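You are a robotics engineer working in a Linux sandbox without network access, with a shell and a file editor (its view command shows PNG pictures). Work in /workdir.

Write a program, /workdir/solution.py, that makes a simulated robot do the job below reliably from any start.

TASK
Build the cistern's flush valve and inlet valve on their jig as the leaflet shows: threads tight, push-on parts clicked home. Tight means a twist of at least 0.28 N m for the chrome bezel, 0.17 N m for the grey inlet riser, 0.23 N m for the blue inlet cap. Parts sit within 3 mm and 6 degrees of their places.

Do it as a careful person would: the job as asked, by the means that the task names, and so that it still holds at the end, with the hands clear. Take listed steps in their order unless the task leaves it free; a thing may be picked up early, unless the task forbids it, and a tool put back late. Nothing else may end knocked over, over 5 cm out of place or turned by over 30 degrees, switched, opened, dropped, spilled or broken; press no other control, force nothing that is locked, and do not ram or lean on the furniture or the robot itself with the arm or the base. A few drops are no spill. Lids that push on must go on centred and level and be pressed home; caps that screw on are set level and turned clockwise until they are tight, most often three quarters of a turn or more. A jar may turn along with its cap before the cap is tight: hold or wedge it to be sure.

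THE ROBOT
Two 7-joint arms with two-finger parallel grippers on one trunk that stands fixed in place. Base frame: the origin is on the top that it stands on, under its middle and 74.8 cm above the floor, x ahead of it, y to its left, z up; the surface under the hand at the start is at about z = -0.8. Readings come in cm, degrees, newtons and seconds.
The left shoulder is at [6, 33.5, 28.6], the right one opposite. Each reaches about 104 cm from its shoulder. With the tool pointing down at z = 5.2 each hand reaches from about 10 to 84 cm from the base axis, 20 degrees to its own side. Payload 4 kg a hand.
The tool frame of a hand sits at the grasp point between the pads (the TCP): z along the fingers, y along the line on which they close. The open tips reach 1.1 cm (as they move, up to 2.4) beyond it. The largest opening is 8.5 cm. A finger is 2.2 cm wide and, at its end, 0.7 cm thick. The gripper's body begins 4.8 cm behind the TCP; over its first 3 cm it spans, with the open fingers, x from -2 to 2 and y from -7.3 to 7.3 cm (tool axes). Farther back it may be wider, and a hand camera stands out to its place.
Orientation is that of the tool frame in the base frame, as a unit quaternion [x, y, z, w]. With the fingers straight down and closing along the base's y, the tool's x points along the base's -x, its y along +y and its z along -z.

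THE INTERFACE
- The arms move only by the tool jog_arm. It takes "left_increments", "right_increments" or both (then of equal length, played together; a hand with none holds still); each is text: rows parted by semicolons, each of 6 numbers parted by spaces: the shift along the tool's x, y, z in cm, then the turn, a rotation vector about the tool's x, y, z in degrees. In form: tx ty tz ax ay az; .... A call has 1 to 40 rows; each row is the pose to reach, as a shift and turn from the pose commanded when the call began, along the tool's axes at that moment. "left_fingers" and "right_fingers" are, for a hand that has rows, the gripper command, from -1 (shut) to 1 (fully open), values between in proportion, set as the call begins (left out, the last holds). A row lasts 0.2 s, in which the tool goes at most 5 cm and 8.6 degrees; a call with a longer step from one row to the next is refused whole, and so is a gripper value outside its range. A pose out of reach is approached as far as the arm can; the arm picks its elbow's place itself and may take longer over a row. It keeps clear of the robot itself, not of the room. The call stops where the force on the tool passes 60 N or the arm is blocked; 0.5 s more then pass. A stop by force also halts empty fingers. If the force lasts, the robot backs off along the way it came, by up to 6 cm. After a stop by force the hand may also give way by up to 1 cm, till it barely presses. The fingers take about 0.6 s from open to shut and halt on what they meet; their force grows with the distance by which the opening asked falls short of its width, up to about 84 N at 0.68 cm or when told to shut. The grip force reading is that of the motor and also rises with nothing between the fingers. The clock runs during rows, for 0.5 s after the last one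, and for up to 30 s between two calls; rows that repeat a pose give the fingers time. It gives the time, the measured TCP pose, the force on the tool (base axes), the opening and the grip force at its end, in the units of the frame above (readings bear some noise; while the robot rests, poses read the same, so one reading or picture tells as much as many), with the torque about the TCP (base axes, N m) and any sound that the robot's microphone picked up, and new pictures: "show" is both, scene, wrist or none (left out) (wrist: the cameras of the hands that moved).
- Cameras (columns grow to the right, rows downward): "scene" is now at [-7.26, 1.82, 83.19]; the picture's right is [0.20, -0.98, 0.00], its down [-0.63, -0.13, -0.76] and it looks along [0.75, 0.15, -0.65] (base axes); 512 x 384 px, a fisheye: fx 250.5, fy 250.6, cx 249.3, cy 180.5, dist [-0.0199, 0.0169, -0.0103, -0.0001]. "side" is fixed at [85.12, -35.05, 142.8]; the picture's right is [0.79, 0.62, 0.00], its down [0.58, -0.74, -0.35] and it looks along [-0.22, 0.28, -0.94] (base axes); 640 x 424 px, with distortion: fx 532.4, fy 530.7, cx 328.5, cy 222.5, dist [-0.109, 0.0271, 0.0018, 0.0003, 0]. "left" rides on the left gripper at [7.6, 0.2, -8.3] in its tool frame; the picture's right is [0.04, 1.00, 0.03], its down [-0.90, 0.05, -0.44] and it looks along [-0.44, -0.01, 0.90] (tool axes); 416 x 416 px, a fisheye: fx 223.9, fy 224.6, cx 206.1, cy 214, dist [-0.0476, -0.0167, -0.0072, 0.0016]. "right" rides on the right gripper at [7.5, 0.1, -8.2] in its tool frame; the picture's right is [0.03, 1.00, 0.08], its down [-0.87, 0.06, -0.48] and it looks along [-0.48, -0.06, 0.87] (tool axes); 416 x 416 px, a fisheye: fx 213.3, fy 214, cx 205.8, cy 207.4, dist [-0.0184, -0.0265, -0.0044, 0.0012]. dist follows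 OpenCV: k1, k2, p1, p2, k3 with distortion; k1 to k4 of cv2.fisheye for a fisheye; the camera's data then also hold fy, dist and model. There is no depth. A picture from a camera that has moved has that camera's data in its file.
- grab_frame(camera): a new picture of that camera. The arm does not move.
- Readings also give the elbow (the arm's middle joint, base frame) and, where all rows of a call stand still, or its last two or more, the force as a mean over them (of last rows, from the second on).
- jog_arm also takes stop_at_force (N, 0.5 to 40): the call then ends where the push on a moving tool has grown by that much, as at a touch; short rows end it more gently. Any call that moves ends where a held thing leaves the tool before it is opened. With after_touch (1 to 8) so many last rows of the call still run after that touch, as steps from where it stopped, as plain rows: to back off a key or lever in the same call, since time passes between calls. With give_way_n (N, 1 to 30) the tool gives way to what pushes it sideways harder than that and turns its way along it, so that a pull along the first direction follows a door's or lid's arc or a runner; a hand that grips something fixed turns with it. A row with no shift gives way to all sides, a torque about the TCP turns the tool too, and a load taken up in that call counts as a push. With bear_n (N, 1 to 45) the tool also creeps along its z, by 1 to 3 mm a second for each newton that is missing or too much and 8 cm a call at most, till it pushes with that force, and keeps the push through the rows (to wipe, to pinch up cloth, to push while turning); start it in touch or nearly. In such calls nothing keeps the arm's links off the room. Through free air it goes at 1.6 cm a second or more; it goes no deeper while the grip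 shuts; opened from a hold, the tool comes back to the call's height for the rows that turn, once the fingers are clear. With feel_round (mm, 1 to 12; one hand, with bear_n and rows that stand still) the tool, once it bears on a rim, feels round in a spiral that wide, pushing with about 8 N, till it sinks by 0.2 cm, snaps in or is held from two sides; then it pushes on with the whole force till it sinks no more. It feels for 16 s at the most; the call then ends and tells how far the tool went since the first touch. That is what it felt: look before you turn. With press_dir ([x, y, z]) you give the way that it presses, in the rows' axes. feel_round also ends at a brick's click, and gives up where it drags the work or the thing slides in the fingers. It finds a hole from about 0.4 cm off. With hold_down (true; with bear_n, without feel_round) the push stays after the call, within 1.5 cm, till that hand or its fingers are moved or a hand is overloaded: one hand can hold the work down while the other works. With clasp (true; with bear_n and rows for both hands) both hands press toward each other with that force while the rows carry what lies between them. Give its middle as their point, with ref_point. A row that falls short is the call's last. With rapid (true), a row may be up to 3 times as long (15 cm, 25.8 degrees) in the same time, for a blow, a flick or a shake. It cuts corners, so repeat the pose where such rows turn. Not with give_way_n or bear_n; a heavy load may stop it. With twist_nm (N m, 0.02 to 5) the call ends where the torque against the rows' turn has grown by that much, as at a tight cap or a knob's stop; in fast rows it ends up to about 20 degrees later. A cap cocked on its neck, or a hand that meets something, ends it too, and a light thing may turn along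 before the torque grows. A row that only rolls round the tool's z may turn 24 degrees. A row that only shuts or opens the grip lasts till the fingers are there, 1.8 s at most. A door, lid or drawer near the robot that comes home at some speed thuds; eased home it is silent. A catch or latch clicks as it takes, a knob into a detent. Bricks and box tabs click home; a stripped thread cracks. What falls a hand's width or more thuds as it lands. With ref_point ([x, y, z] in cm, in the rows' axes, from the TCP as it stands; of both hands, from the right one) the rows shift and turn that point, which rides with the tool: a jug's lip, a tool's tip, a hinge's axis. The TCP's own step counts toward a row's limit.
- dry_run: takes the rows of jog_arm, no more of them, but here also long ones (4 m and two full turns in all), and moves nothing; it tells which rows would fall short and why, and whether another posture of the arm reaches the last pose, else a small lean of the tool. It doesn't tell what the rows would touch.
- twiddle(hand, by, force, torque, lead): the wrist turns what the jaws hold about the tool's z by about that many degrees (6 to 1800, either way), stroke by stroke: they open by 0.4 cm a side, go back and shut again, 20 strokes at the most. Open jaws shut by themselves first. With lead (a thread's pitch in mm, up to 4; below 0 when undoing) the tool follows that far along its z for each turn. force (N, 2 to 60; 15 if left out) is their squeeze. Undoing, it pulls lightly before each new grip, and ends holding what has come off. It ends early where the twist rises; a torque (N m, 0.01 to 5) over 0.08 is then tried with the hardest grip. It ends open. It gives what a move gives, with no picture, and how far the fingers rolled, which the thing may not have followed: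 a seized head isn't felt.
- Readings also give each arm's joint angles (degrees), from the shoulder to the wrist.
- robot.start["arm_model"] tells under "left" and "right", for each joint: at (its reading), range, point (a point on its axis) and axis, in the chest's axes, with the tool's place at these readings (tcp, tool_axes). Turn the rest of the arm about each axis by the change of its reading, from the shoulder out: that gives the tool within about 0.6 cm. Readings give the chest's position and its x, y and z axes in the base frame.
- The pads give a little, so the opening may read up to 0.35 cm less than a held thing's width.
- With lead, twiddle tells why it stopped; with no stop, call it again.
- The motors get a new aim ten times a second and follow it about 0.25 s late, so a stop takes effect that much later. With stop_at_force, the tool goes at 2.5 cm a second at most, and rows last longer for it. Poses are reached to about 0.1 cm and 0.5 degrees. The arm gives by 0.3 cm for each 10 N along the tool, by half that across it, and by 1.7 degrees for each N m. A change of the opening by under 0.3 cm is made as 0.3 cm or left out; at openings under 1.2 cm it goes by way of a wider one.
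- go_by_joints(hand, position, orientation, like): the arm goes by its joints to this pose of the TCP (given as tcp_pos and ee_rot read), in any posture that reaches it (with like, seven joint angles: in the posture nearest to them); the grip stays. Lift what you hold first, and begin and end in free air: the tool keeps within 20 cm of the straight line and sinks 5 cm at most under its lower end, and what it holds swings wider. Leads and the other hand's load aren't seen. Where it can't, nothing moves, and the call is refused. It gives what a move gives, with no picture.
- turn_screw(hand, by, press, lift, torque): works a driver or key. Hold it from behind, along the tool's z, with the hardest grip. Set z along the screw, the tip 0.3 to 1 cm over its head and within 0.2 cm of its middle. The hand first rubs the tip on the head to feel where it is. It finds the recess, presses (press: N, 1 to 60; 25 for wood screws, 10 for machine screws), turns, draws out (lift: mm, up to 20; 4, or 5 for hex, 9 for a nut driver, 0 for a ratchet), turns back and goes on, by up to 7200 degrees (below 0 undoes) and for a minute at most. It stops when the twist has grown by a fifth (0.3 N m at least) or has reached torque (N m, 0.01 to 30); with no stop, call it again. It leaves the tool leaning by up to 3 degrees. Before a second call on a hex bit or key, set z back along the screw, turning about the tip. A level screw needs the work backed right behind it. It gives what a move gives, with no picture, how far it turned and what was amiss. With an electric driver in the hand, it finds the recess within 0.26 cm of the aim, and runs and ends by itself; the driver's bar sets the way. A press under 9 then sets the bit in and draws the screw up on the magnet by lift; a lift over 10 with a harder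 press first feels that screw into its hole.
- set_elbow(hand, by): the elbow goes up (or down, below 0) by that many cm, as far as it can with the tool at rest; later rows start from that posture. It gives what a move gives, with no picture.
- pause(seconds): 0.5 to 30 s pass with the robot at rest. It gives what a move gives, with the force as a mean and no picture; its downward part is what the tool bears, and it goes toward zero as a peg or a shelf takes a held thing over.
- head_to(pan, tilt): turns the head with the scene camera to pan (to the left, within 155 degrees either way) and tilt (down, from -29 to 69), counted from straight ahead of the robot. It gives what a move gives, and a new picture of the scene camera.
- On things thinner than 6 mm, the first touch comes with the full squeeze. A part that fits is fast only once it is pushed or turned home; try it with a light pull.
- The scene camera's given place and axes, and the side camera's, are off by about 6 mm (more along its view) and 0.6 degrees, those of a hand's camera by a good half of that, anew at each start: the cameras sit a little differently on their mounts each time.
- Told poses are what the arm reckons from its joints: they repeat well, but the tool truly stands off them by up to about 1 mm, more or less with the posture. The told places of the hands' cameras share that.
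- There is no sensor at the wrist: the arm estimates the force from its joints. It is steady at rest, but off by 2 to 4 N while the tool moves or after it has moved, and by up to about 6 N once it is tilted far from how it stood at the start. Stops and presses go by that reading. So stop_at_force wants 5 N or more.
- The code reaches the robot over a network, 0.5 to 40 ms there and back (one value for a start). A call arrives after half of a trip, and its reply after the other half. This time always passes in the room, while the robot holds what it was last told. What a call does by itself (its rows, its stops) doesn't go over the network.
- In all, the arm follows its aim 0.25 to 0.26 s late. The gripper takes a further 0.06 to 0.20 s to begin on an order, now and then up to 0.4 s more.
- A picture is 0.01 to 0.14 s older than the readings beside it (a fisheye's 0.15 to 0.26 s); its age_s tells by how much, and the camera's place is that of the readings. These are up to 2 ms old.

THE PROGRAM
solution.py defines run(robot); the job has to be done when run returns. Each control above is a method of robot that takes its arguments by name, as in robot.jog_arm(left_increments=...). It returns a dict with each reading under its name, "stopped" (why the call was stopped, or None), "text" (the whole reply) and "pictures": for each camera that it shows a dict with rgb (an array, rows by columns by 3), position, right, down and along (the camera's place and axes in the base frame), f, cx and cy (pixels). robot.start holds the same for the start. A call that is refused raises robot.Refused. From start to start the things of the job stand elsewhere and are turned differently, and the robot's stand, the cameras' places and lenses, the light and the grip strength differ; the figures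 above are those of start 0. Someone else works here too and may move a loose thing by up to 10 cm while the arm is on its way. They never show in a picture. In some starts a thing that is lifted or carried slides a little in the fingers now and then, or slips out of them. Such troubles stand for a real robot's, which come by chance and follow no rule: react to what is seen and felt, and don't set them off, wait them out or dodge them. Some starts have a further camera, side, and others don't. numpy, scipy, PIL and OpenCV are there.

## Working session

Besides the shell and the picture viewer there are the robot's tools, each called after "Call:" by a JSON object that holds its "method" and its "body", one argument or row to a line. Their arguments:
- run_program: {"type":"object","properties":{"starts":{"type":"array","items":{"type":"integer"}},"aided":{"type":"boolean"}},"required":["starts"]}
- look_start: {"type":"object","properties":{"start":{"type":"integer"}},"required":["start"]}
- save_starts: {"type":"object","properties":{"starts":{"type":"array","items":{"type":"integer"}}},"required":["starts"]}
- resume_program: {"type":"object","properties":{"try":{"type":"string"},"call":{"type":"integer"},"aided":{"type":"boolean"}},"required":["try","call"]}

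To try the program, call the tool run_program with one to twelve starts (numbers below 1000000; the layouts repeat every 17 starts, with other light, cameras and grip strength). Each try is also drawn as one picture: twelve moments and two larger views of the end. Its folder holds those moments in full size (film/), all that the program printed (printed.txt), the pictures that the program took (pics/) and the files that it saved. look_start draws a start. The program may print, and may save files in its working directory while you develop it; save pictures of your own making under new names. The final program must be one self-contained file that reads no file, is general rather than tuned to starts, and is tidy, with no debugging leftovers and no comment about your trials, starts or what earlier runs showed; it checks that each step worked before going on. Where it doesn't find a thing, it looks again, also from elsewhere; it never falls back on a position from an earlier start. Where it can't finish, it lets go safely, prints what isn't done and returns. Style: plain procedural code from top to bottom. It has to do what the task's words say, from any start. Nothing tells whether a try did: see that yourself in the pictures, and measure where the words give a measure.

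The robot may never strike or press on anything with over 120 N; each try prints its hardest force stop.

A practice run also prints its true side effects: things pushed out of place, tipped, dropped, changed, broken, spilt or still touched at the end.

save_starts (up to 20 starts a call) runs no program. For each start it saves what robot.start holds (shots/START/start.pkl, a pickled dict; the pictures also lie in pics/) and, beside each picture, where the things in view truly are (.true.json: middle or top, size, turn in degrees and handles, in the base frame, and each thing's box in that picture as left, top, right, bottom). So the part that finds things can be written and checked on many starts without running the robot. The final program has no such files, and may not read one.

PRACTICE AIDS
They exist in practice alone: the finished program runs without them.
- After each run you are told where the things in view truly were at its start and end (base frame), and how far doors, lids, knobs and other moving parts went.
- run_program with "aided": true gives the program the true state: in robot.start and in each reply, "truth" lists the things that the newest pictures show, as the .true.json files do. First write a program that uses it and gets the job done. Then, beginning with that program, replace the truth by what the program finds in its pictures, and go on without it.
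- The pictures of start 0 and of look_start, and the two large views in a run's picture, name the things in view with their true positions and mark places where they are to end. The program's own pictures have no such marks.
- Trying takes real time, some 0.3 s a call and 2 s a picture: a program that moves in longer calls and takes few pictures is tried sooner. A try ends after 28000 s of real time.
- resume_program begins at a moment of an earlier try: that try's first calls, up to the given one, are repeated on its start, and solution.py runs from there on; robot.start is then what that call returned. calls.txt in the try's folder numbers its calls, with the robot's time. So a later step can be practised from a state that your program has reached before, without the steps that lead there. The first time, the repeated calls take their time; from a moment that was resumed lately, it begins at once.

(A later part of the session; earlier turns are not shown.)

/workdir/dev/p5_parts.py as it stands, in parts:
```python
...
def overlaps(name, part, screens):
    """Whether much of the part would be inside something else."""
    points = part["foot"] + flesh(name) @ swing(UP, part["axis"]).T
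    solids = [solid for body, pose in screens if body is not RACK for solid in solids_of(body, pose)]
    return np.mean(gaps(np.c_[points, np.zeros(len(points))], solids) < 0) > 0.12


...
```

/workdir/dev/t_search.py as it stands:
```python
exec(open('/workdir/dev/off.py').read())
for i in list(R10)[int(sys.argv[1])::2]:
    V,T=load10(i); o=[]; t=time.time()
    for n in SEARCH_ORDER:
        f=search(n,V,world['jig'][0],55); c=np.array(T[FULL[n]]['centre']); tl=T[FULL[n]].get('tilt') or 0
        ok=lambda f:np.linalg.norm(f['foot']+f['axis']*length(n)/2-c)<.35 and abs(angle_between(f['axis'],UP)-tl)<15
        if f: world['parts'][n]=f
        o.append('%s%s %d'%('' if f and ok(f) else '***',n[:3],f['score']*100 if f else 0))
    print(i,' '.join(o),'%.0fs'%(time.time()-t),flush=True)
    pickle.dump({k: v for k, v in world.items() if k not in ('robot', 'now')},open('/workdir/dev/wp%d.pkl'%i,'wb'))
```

```bash
cd /workdir/dev && sed -i 's/if body is not RACK/if body != RACK/' p5_parts.py && export OMP_NUM_THREADS=1 OPENBLAS_NUM_THREADS=1 && (python3 t_search.py 0 > /tmp/a0.txt & python3 t_search.py 1 > /tmp/a1.txt; wait; cat /tmp/a0.txt /tmp/a1.txt); cat t_show.py; cat e5.py
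```

```text
0 sea 86 rin 81 flo 87 cap 82 but 61 cup 80 sea 70 tub 72 tow 74 ris 56 dia 63 fil 43 gas 79 bez 47 25s
2 sea 74 rin 84 flo 78 cap 78 but 70 cup 74 sea 68 tub 78 tow 45 ris 49 dia 70 fil 51 gas 91 bez 57 22s
5 sea 87 rin 88 flo 60 cap 75 but 74 cup 60 sea 45 tub 59 tow 62 ris 47 dia 58 fil 40 gas 66 bez 64 29s
8 sea 80 rin 89 flo 74 cap 83 but 75 cup 68 sea 76 tub 55 tow 62 ris 54 dia 60 fil 54 gas 86 bez 60 22s
13 sea 84 rin 84 flo 79 cap 78 but 65 cup 76 sea 82 tub 79 tow 66 ris 55 dia 72 fil 31 gas 79 bez 56 21s
15 sea 85 rin 85 flo 80 cap 83 but 55 cup 68 sea 68 tub 71 tow 56 ris 57 dia 64 fil 64 gas 81 bez 70 18s
1 sea 70 rin 90 flo 76 cap 74 but 71 cup 72 sea 55 tub 73 tow 68 ris 49 dia 70 fil 51 gas 89 bez 49 25s
4 sea 88 rin 94 flo 78 cap 82 but 76 cup 72 sea 63 tub 77 tow 65 ris 59 dia 63 fil 63 gas 93 bez 49 22s
7 sea 86 rin 84 flo 75 cap 55 but 64 cup 68 sea 69 tub 48 tow 60 ris 48 dia 57 fil 42 gas 88 bez 56 28s
10 sea 63 rin 90 flo 73 cap 89 but 61 cup 81 sea 80 tub 73 tow 60 ris 57 dia 73 fil 40 gas 92 bez 54 24s
14 sea 81 rin 82 flo 60 cap 66 but 61 cup 67 sea 67 tub 55 tow 70 ris 49 dia 72 fil 44 gas 81 bez 51 28s
16 sea 79 rin 94 flo 82 cap 83 but 69 cup 79 sea 75 tub 52 tow 62 ris 59 dia 63 fil 52 gas 72 bez 67 21s
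exec(open('/workdir/dev/off.py').read())
ims=[]
for a in sys.argv[1:]:
    i,n=a.split(':'); i=int(i)
    V,T=load10(i); world.update(pickle.load(open('/workdir/dev/wp%d.pkl'%i,'rb'))); f=world['parts'].pop(n,None); c=np.array(T[FULL[n]]['centre'])
    print(i,n,c,T[FULL[n]].get('yaw'),T[FULL[n]].get('tilt'),f and (f['foot']+f['axis']*length(n)/2,f['axis'],f['score']))
    if not f or np.linalg.norm(f['foot']-c)>9: f=true_part(T[FULL[n]],n)
    U=best_views(V,c,world['screens']); U=(U*4)[:4]
    ims+=[label(overlay(v,[(body_of(n),pose_from(f))],size=200,g=1),a) for v in U]
tile(ims,8,'/tmp/t.png')
XY={'gasket':(38.3,-13.7),'seal':(16.2,26.5),'tube':(21.9,10.9),'float':(30.4,25.8),'button':(43.8,1.0),'cup':(17.2,-6.6),'filter':(26.2,-32.0),'diaphragm':(25.0,-20.6),'seat':(45.3,28.1),'bezel':(45.4,39.2),'ring':(32.1,-22.1),'riser':(42.4,-27.4),'cap':(13.8,-18.6)}
# boss, foot height at home, grip radius, tip height, squeeze, hand, pick heading
STEP={'gasket':(0,3.33,2.87,0.15,0.2,'right',45),'seat':(0,1.03,2.9,3.05,1,'left',0),'seal':(0,4.83,1.97,0.25,0.25,'left',0),'tube':(0,3.93,0.95,8.2,1,'left',-60),'float':(0,5.83,2.1,2.2,1,'left',-30),
 'tower':(0,4.83,2.9,7.8,1,'left',-30),'bezel':(0,15.43,2.7,0.8,1,'left',0),'ring':(0,17.03,2.25,0.7,1,'right',60),'button':(0,14.53,1.0,4.1,1,'left',-170),
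 'riser':(1,2.13,1.0,11.0,1,'right',100),'cup':(1,8.23,2.6,2.0,1,'right',0),'filter':(1,13.53,1.0,1.85,1,'right',0),'diaphragm':(1,16.23,1.0,0.15,0.3,'right',40),'cap':(1,14.33,1.7,1.3,1,'right',20)}
def say(h,tag,r=None):
    r=r or world['now']; p,R=pose_of(h); L=world['held'].get(h)
    s=''
    if L: s='foot %s'%np.round((p+R@L['foot']-world['goal']),2)
    extra={k:v for k,v in r.items() if not any(w in k for w in ('left','right','chest','head','pictures','text','truth','clock','taken')) and v}
    print('  %-10s t%.0f'%(tag,r['clock']),s,'z %.2f'%p[2],'F',force_on(h),'T',r[h+'_ft_torque'],'w',opening(h),r[h+'_gripper_force'],extra)
def tr(v,name):
    t=v['truth'].get(FULL[name])
    if t: print('   truth',name,t['centre'],t.get('tilt'),t.get('yaw'),t.get('foot_top_z',t.get('top_z')),'goal',world['goal'])
def pick(h,name,R,tipz,rad,sq):
    s=world['scale']; w=2*rad*s; body=body_of(name)
    def at():
        P=world['parts'][name]
        return P['foot']+P['axis']*(tipz*s+1.0)+R[:,2]*(1.0-tip_reach(w))
    back=unit(UP-R[:,2]) 
    travel(h,at()+back*7,R); glide(h,at()+back*5,R,width=min(w+2,8.5))
    v=snap(h,name+'_above'); P=world['parts'][name]
    lying=P['axis'][2]<0.5
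    po=fit([v],body,pose_from(P),[.3,.3,.02,0,0,3*lying,0]); print(name,'seen',po[0]-P['foot']); P['foot']=po[0]; P['axis']=po[1][:,2]
    glide(h,at()+back*3,R); glide(h,at(),R,step=1.5); wait(); glide(h,at(),R)
    set_fingers(h,w-sq); wait(); p,Q=pose_of(h)
    world['held'][h]={'name':name,'foot':(P['foot']-p)@Q,'axis':P['axis']@Q}; del world['parts'][name]
    say(h,'grip'); shift(h,UP*5,step=2)
    v=snap(h,name+'_held'); p,Q=pose_of(h); L=world['held'][h]
    po=fit([v],body,pose_from({'foot':p+Q@L['foot'],'axis':Q@L['axis']}),[.1,.1,.05,.5,1,0,0],frame=Q,pivot=p+Q[:,2]*1.5)
    print('   in hand',L['foot'],L['axis']*57,'->',(po[0]-p)@Q,po[1][:,2]@Q*57)
    L['foot']=(po[0]-p)@Q; L['axis']=po[1][:,2]@Q
def carry(h,foot,R):
    L=world['held'][h]; R=swing(R@L['axis'],UP)@R
    return foot-R@L['foot'],R
def run(robot):
    s=0.933; b=-0.82
    world.update(robot=robot, now=robot.start, held={}, bench=b, scale=s, mounts={'right':np.array([0.07,-0.45,-0.11,-0.04,0.,0.3]),'left':np.array([0.09,-0.13,-0.12,-0.13,0.18,-0.38])})
    world['arms']={h:measure_arm(h) for h in HANDS}
    world['parts']={k:{'foot':np.r_[v,b+1.9*(k=='riser')],'axis':UP} for k,v in XY.items()}
    jig=(np.array([30.53,-5.9,b]),about('z',-86.7),s)
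    world['fixtures']=[block([60,-12.4,13],about('y',-54),[17,22,0.5]),block(jig[0],jig[1],[8.5,4.6,3.3])]
    for h in HANDS:
        p,R=pose_of(h); glide(h,np.r_[p[:2],40])
    for h in HANDS: park(h)
    top=[b+3.77*s,b+3.33*s]
    for name,(boss,home,rad,tipz,sq,h,head) in STEP.items():
        world['goal']=goal=from_body(jig,[(FLUSH_X,INLET_X)[boss],0,home]); w=2*rad*s
        if name=='tower':
            c=np.array([28.5,41.2,b+2.9*s]); travel(h,c+UP*12,tool_axes(0)); v=snap(h,'tower_find')
            opts=[{'foot':c-level(a)*5.8*s,'axis':level(a)} for a in (-47,43,133,223)]
            sc=[edge_score([v],body_of(name),pose_from(o)) for o in opts]; print(sc)
            world['parts'][name]=P=opts[int(np.argmax(sc))]
            print('axis',P['axis'])
            done=False
            for hd,ln in ((bearing(-P['axis']),45),(bearing(-P['axis']),30),(bearing(P['axis']),-25)):
                R=tool_axes(hd,ln)
                if inverse(h,c+UP*8,R) is not None and inverse(h,c,R) is not None: break
            print('tower grasp',hd,ln)
            pick(h,name,R,7.0,rad,1)
            spot=np.array([38,12,b]); R=tool_axes(140,ln-90) if ln>0 else tool_axes(-30,90+ln)
            travel(h,*carry(h,spot+UP*3,R)); say(h,'down',glide(h,*carry(h,spot-0.2*UP,R),stop_at_force=6))
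            world['held'].clear(); set_fingers(h,8.5); shift(h,-R[:,2]*7); world['parts'][name]={'foot':spot,'axis':UP}
        pick(h,name,tool_axes(head),tipz,rad,sq)
        R=tool_axes(-86.7 if h=='left' or boss else 93.3)
        if boss: R=tool_axes(-60)
        if name=='riser': shift(h,UP*3)
        over=np.r_[goal[:2],top[boss]+1.5]
        travel(h,*carry(h,over+UP*2,R)); glide(h,*carry(h,over,R)); v=snap(h,name+'_over'); tr(v,name); glide(h,*carry(h,over-UP,R)); say(h,'over')
        say(h,'touch',glide(h,*carry(h,goal-0.3*UP,R),stop_at_force=6)); say(h,'rest',wait())
        v=snap(h,name+'_touch'); tr(v,name)
        try:
            if name in('bezel','riser','cap'):
                say(h,'bear8',play(h,np.zeros((8,6)),bear_n=8)); say(h,'rest',wait())
                world['held'].clear()
                for k in range(2):
                    r=note(robot.twiddle(hand=h,by=720,force=20,torque={'bezel':.32,'riser':.2,'cap':.27}[name],lead=3)); say(h,'twiddle'); print(r['text'][:500])
                    v=snap(h,name+'_tw'); tr(v,name)
            else:
                for f in (10,20,32,45):
                    say(h,'bear%d'%f,play(h,np.zeros((6,6)),bear_n=f))
                    if name in ('float','cup','gasket','seal','diaphragm'): break
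                v=snap(h,name+'_pressed'); tr(v,name)
        except Trouble as e: print('TROUBLE',e); say(h,'x')
        world['held'].clear(); say(h,'open',set_fingers(h,min(w+1.5,8.5)))
        top[boss]=max(top[boss],goal[2]+length(name))
        glide(h,np.r_[goal[:2],top[boss]+4]); v=snap(h,name+'_done'); tr(v,name)
        if name in ('gasket','seal','diaphragm'):
            pw={'gasket':4.2,'seal':2.0,'diaphragm':0.0}[name]*s
            set_fingers(h,pw); wait(); zt=goal[2]+length(name)+tip_reach(pw); print('   press z',zt)
            say(h,'touch',glide(h,np.r_[goal[:2],zt-0.3],stop_at_force=6))
            for f in (10,20,32,45): say(h,'bear%d'%f,play(h,np.zeros((6,6)),bear_n=f))
            glide(h,np.r_[goal[:2],top[boss]+4]); set_fingers(h,7); v=snap(h,name+'_done2'); tr(v,name)
        world['parts'][name]={'foot':goal,'axis':UP}
        shift(h,UP*3)
```

View /workdir/start0/pics/000_side.png

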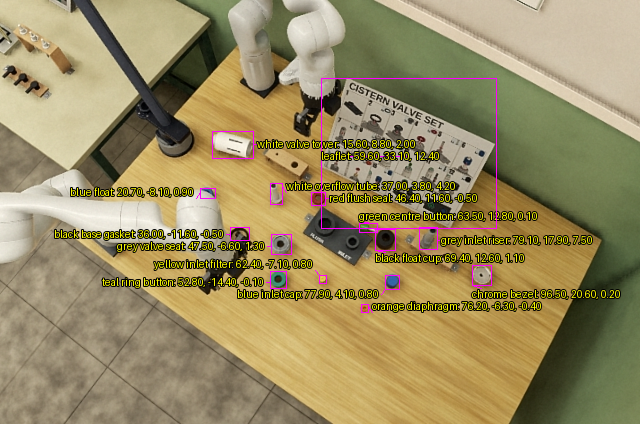

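```bash
cd /workdir && ls; ls /tmp/*.png | head -50; ls runs | head -80 | tr '\n' ' '; cat runs/009_start1/printed.txt | cut -c1-220 | head -60
```

```text
dev
pics
runs
shots
solution.py
start0
/tmp/j.png
/tmp/l0.png
/tmp/l1.png
/tmp/l2.png
/tmp/s2.png
/tmp/side.png
/tmp/t.png
/tmp/u.png
002_start1 003_start1 005_start1 006_start0 007_start10 007_start11 007_start12 007_start13 007_start15 007_start16 007_start17 007_start2 007_start3 007_start4 007_start6 007_start9 008_start1 009_start1 010_start0 010_start1 010_start10 010_start13 010_start14 010_start15 010_start16 010_start2 010_start4 010_start5 010_start7 010_start8 gasket seen [ 0.03 -0.05  0.01]
  grip       t32 foot [  8.04 -12.04  -3.1 ] z 1.95 F [-7.8  2.8 14.7] T [0.5, 0.24, 0.14] w 5.25 6.1 {}
   in hand [-0.04  0.44  2.75] [  0.03  -0.97 -56.99] -> [-0.03  0.43  2.75] [  0.01  -0.97 -56.99]
   truth gasket [38.3, -13.6, -0.4] None None -0.1 goal [30.29 -1.71  2.29]
  over       t40 foot [ 0.03 -0.02  0.87] z 5.92 F [ 0.   0.2 -1.1] T [0.07, -0.08, 0.13] w 5.12 0.0 {}
  touch      t42 foot [-0.05  0.09 -0.29] z 4.76 F [-1.1 -0.9  0.2] T [0.25, -0.25, 0.18] w 5.12 0.0 {}
  rest       t42 foot [-0.05  0.09 -0.27] z 4.78 F [-1.  -0.9  0.2] T [0.24, -0.24, 0.18] w 5.12 0.2 {}
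   truth gasket [38.3, -13.6, -0.4] None None -0.1 goal [30.29 -1.71  2.29]
  bear10     t45 foot [ 0.25  0.13 -0.66] z 4.38 F [-0.8 -1.9 10.1] T [0.1, -0.79, 0.11] w 5.21 2.8 {}
   truth gasket [38.3, -13.6, -0.4] None None -0.1 goal [30.29 -1.71  2.29]
  open       t48  z 4.44 F [-1.7 -0.9 -0.1] T [0.3, -0.27, 0.11] w 6.93 0.0 {}
   truth gasket [38.3, -13.6, -0.4] None None -0.1 goal [30.29 -1.71  2.29]
   press z 5.213500495611614
  touch      t54  z 4.92 F [-1.3 -0.4 -0.1] T [0.02, -0.23, 0.09] w 3.93 0.0 {}
  bear10     t55  z 4.66 F [-2.8 -1.4 10.2] T [0.12, -0.43, 0.01] w 3.99 3.8 {}
  bear20     t57  z 4.63 F [-5.1 -2.6 18.8] T [-0.1, -0.82, 0.02] w 3.99 16.5 {}
  bear32     t59  z 4.63 F [-6.9 -4.7 29.8] T [-0.2, -0.84, -0.04] w 3.99 16.8 {}
  bear45     t60  z 4.63 F [-8.1 -8.9 44.2] T [-0.31, -0.67, -0.01] w 3.99 17.2 {}
   truth gasket [38.3, -13.6, -0.4] None None -0.1 goal [30.29 -1.71  2.29]
seat seen [ 0.02 -0.04 -0.  ]
  grip       t82 foot [15.04 29.77 -0.96] z 4.09 F [-1.1 -0.8  4.1] T [-0.1, -0.17, -0.04] w 5.31 56.2 {}
   in hand [ 0.01 -0.1   4.91] [ -0.11   0.34 -57.  ] -> [-0.08 -0.01  4.97] [  0.24   0.31 -57.  ]
   truth seat [30.4, -1.7, 6.6] 1 -136.0 [4.5, 8.7] goal [30.29 -1.71  0.14]
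  over       t89 foot [-0.01  0.01  3.29] z 8.40 F [-0.4 -0.5  3.1] T [0.08, 0.06, 0.15] w 5.31 56.0 {}
  touch      t91 foot [-0.01  0.12  0.21] z 5.32 F [-1.3  2.   1. ] T [-0.09, -0.11, 0.11] w 5.31 55.4 {'stopped': "stopped in row 2 (left hand): the force on the tool changed by as much as was asked; the commanded pose 
  rest       t92 foot [-0.02  0.13  0.21] z 5.32 F [-1.7  2.8  0.8] T [-0.06, -0.09, 0.08] w 5.31 55.6 {}
   truth seat [30.3, -1.7, 2.5] 0 -135.0 [0.4, 4.5] goal [30.29 -1.71  0.14]
  bear10     t95 foot [-0.02  0.13  0.21] z 5.32 F [-1.6  5.7  9.7] T [0.0, 0.01, 0.06] w 5.31 56.0 {}
  bear20     t96 foot [-0.02  0.13  0.21] z 5.32 F [-3.4  8.1 20.6] T [0.1, 0.03, 0.06] w 5.31 55.9 {}
  bear32     t98 foot [-0.02  0.12  0.2 ] z 5.31 F [-4.9 10.7 31.6] T [0.14, 0.1, 0.01] w 5.31 55.6 {}
  bear45     t100 foot [ 0.01 -0.18 -0.67] z 4.45 F [-7.  10.2 43.3] T [0.16, 0.0, -0.42] w 5.28 52.4 {}
   truth seat [30.3, -1.7, 2.5] 0 -135.0 [0.4, 4.5] goal [30.29 -1.71  0.14]
  open       t103  z 4.56 F [0.2 1.  1.8] T [-0.13, 0.15, -0.03] w 6.93 0.1 {'heard': 'pop'}
   truth seat [30.3, -1.7, 2.6] 0 -135.0 [0.6, 4.7] goal [30.29 -1.71  0.14]
Traceback (most recent call last):
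  File "solution.py", line 724, in run
    pick(h,name,tool_axes(head),tipz,rad,sq)
    ~~~~^^^^^^^^^^^^^^^^^^^^^^^^^^^^^^^^^^^^
  File "solution.py", line 681, in pick
    travel(h,at()+back*7,R); glide(h,at()+back*5,R,width=min(w+2,8.5))
    ~~~~~~^^^^^^^^^^^^^^^^^
  File "solution.py", line 410, in travel
    raise Trouble("the %s hand does not reach %s" % (hand, np.round(position, 1)))
<run_path>.Trouble: the left hand does not reach [16.2 26.5  8.7]
```

View /tmp/l0.png

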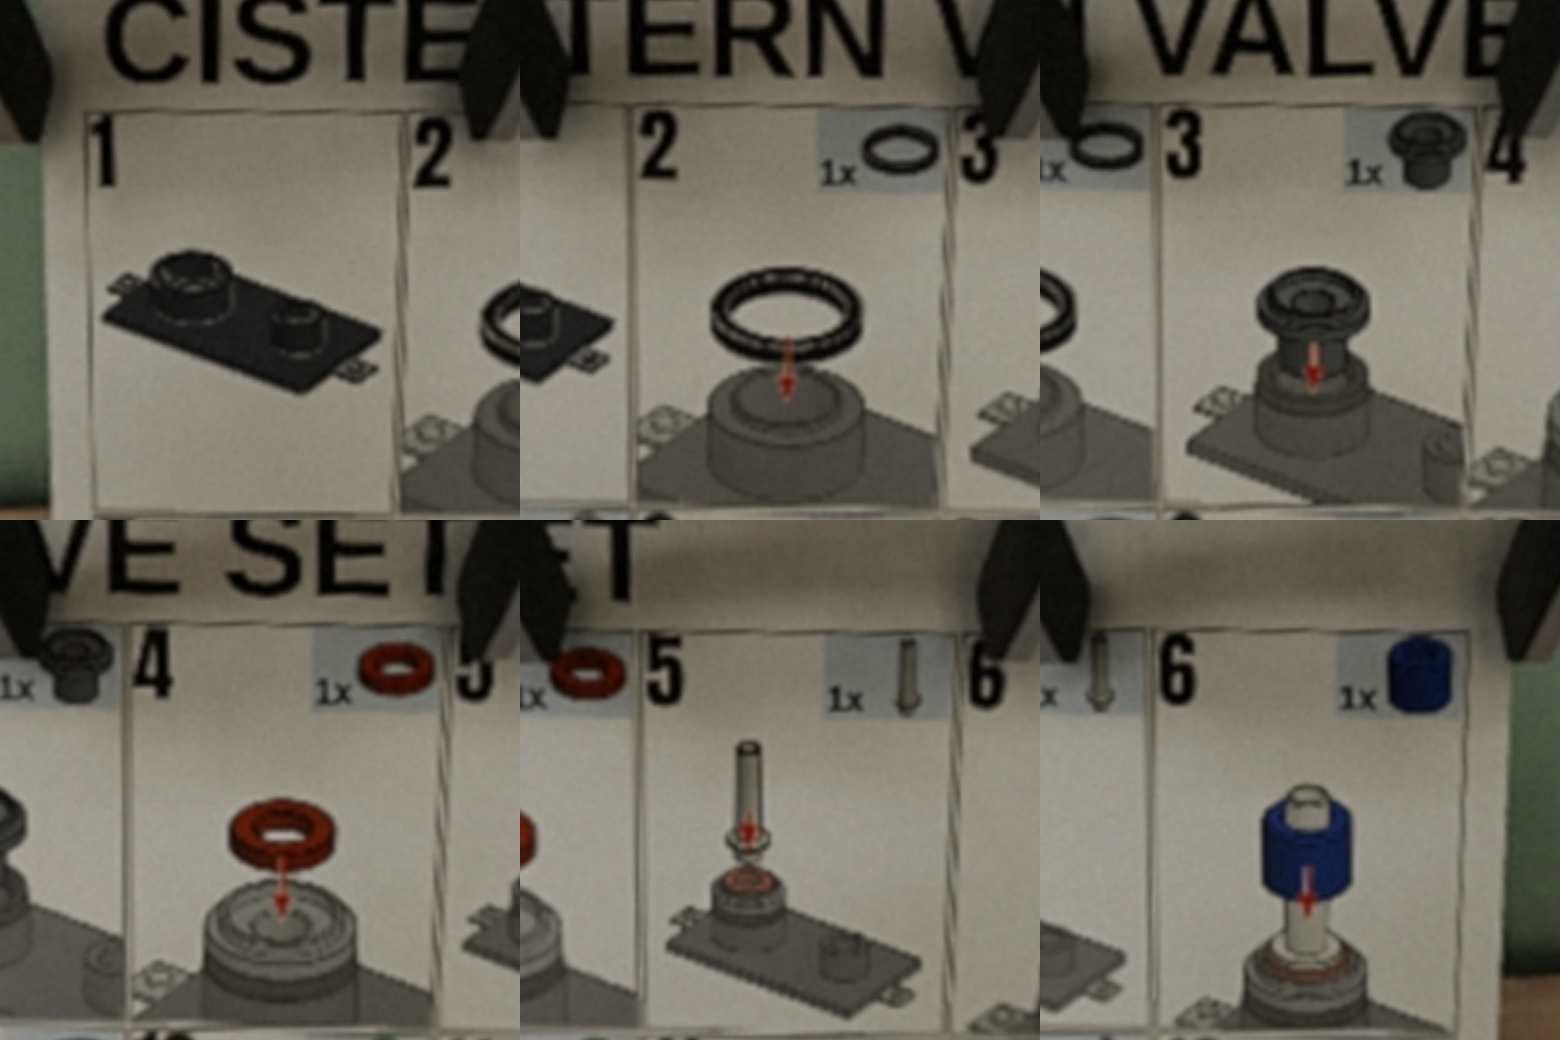

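```bash
cd /workdir && python3 -c "
from PIL import Image
for f in ('l0','l1','l2','j'): print(f, Image.open('/tmp/%s.png'%f).size)"; ls pics | head; cat dev/show.py; cat dev/vt.py
```

```text
l0 (1560, 1040)
l1 (1560, 1040)
l2 (1560, 1040)
j (1560, 1040)
exec(open('/workdir/dev/off.py').read())
import sys
F=raw(sys.argv[1],sys.argv[2])
ims=[]
for f in F:
    c=pickle.load(open(f,'rb')); ims.append(label(cv2.resize(gam(c['rgb'][110:330,100:320]),(330,330),interpolation=cv2.INTER_CUBIC).copy(),c['tag']))
tile(ims,int(sys.argv[3]) if len(sys.argv)>3 else 5,'/tmp/t.png')
import numpy as np, cv2, json, glob
from PIL import Image
def load(p):
    c=json.load(open(p.replace('.png','.json')))
    for k in ('position','right','down','along','dist'): c[k]=np.array(c[k],float)
    c['rgb']=np.array(Image.open(p).convert('RGB')); return c
def project(c,P):
    d=np.asarray(P,float)-c['position']
    x,y,z=d@c['right'],d@c['down'],d@c['along']
    k=c['dist']
    if c['model']=='fisheye':
        r=np.hypot(x,y)+1e-9; t=np.arctan2(r,z); t2=t*t
        td=t*(1+t2*(k[0]+t2*(k[1]+t2*(k[2]+t2*k[3]))))
        td=np.where(t>1.25,10,td)
        u,v=x*td/r,y*td/r
    else:
        a,b=x/z,y/z; r2=a*a+b*b; g=1+r2*(k[0]+r2*(k[1]+r2*k[4]))
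        u=a*g+2*k[2]*a*b+k[3]*(r2+2*a*a); v=b*g+k[2]*(r2+2*b*b)+2*k[3]*a*b
    return np.stack([c['f']*u+c['cx'],c['fy']*v+c['cy']],-1)
def plane(c,o,ex,ey,w,h,s):
    U,V=np.meshgrid((np.arange(int(w*s))-w*s/2)/s,(np.arange(int(h*s))-h*s/2)/s)
    P=np.asarray(o)+U[...,None]*np.asarray(ex)+V[...,None]*np.asarray(ey)
    uv=project(c,P).astype(np.float32)
    return cv2.remap(c['rgb'],uv[...,0],uv[...,1],cv2.INTER_CUBIC)
def tile(ims,n,path):
    h=max(i.shape[0] for i in ims); w=max(i.shape[1] for i in ims)
    W=np.zeros((h*((len(ims)+n-1)//n),w*n,3),np.uint8)
    for i,m in enumerate(ims): W[(i//n)*h:(i//n)*h+m.shape[0],(i%n)*w:(i%n)*w+m.shape[1]]=m
    Image.fromarray(W).save(path)
import pickle
def views(run,pat='*'):
    return [dict(pickle.load(open(f,'rb')),file=f) for f in sorted(glob.glob(f'/workdir/runs/{run}*/v*_{pat}.pkl'))]
def truth0(i):
    T={}
    for f in glob.glob(f'/workdir/shots/{i}/pics/*.true.json'):
        for t in json.load(open(f))['things']: T[t['name']]=t
    return T
def gam(m,g=0.7): return (255*(m/255.)**g).astype(np.uint8)
```

```bash
cd /workdir && python3 -c "
from PIL import Image
a=Image.new('RGB',(1040,1386))
for i,f in enumerate(('l1','l2')): a.paste(Image.open('/tmp/%s.png'%f).resize((1040,693)),(0,693*i))
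a.save('/tmp/t.png')"
```

```text
(no output)
```

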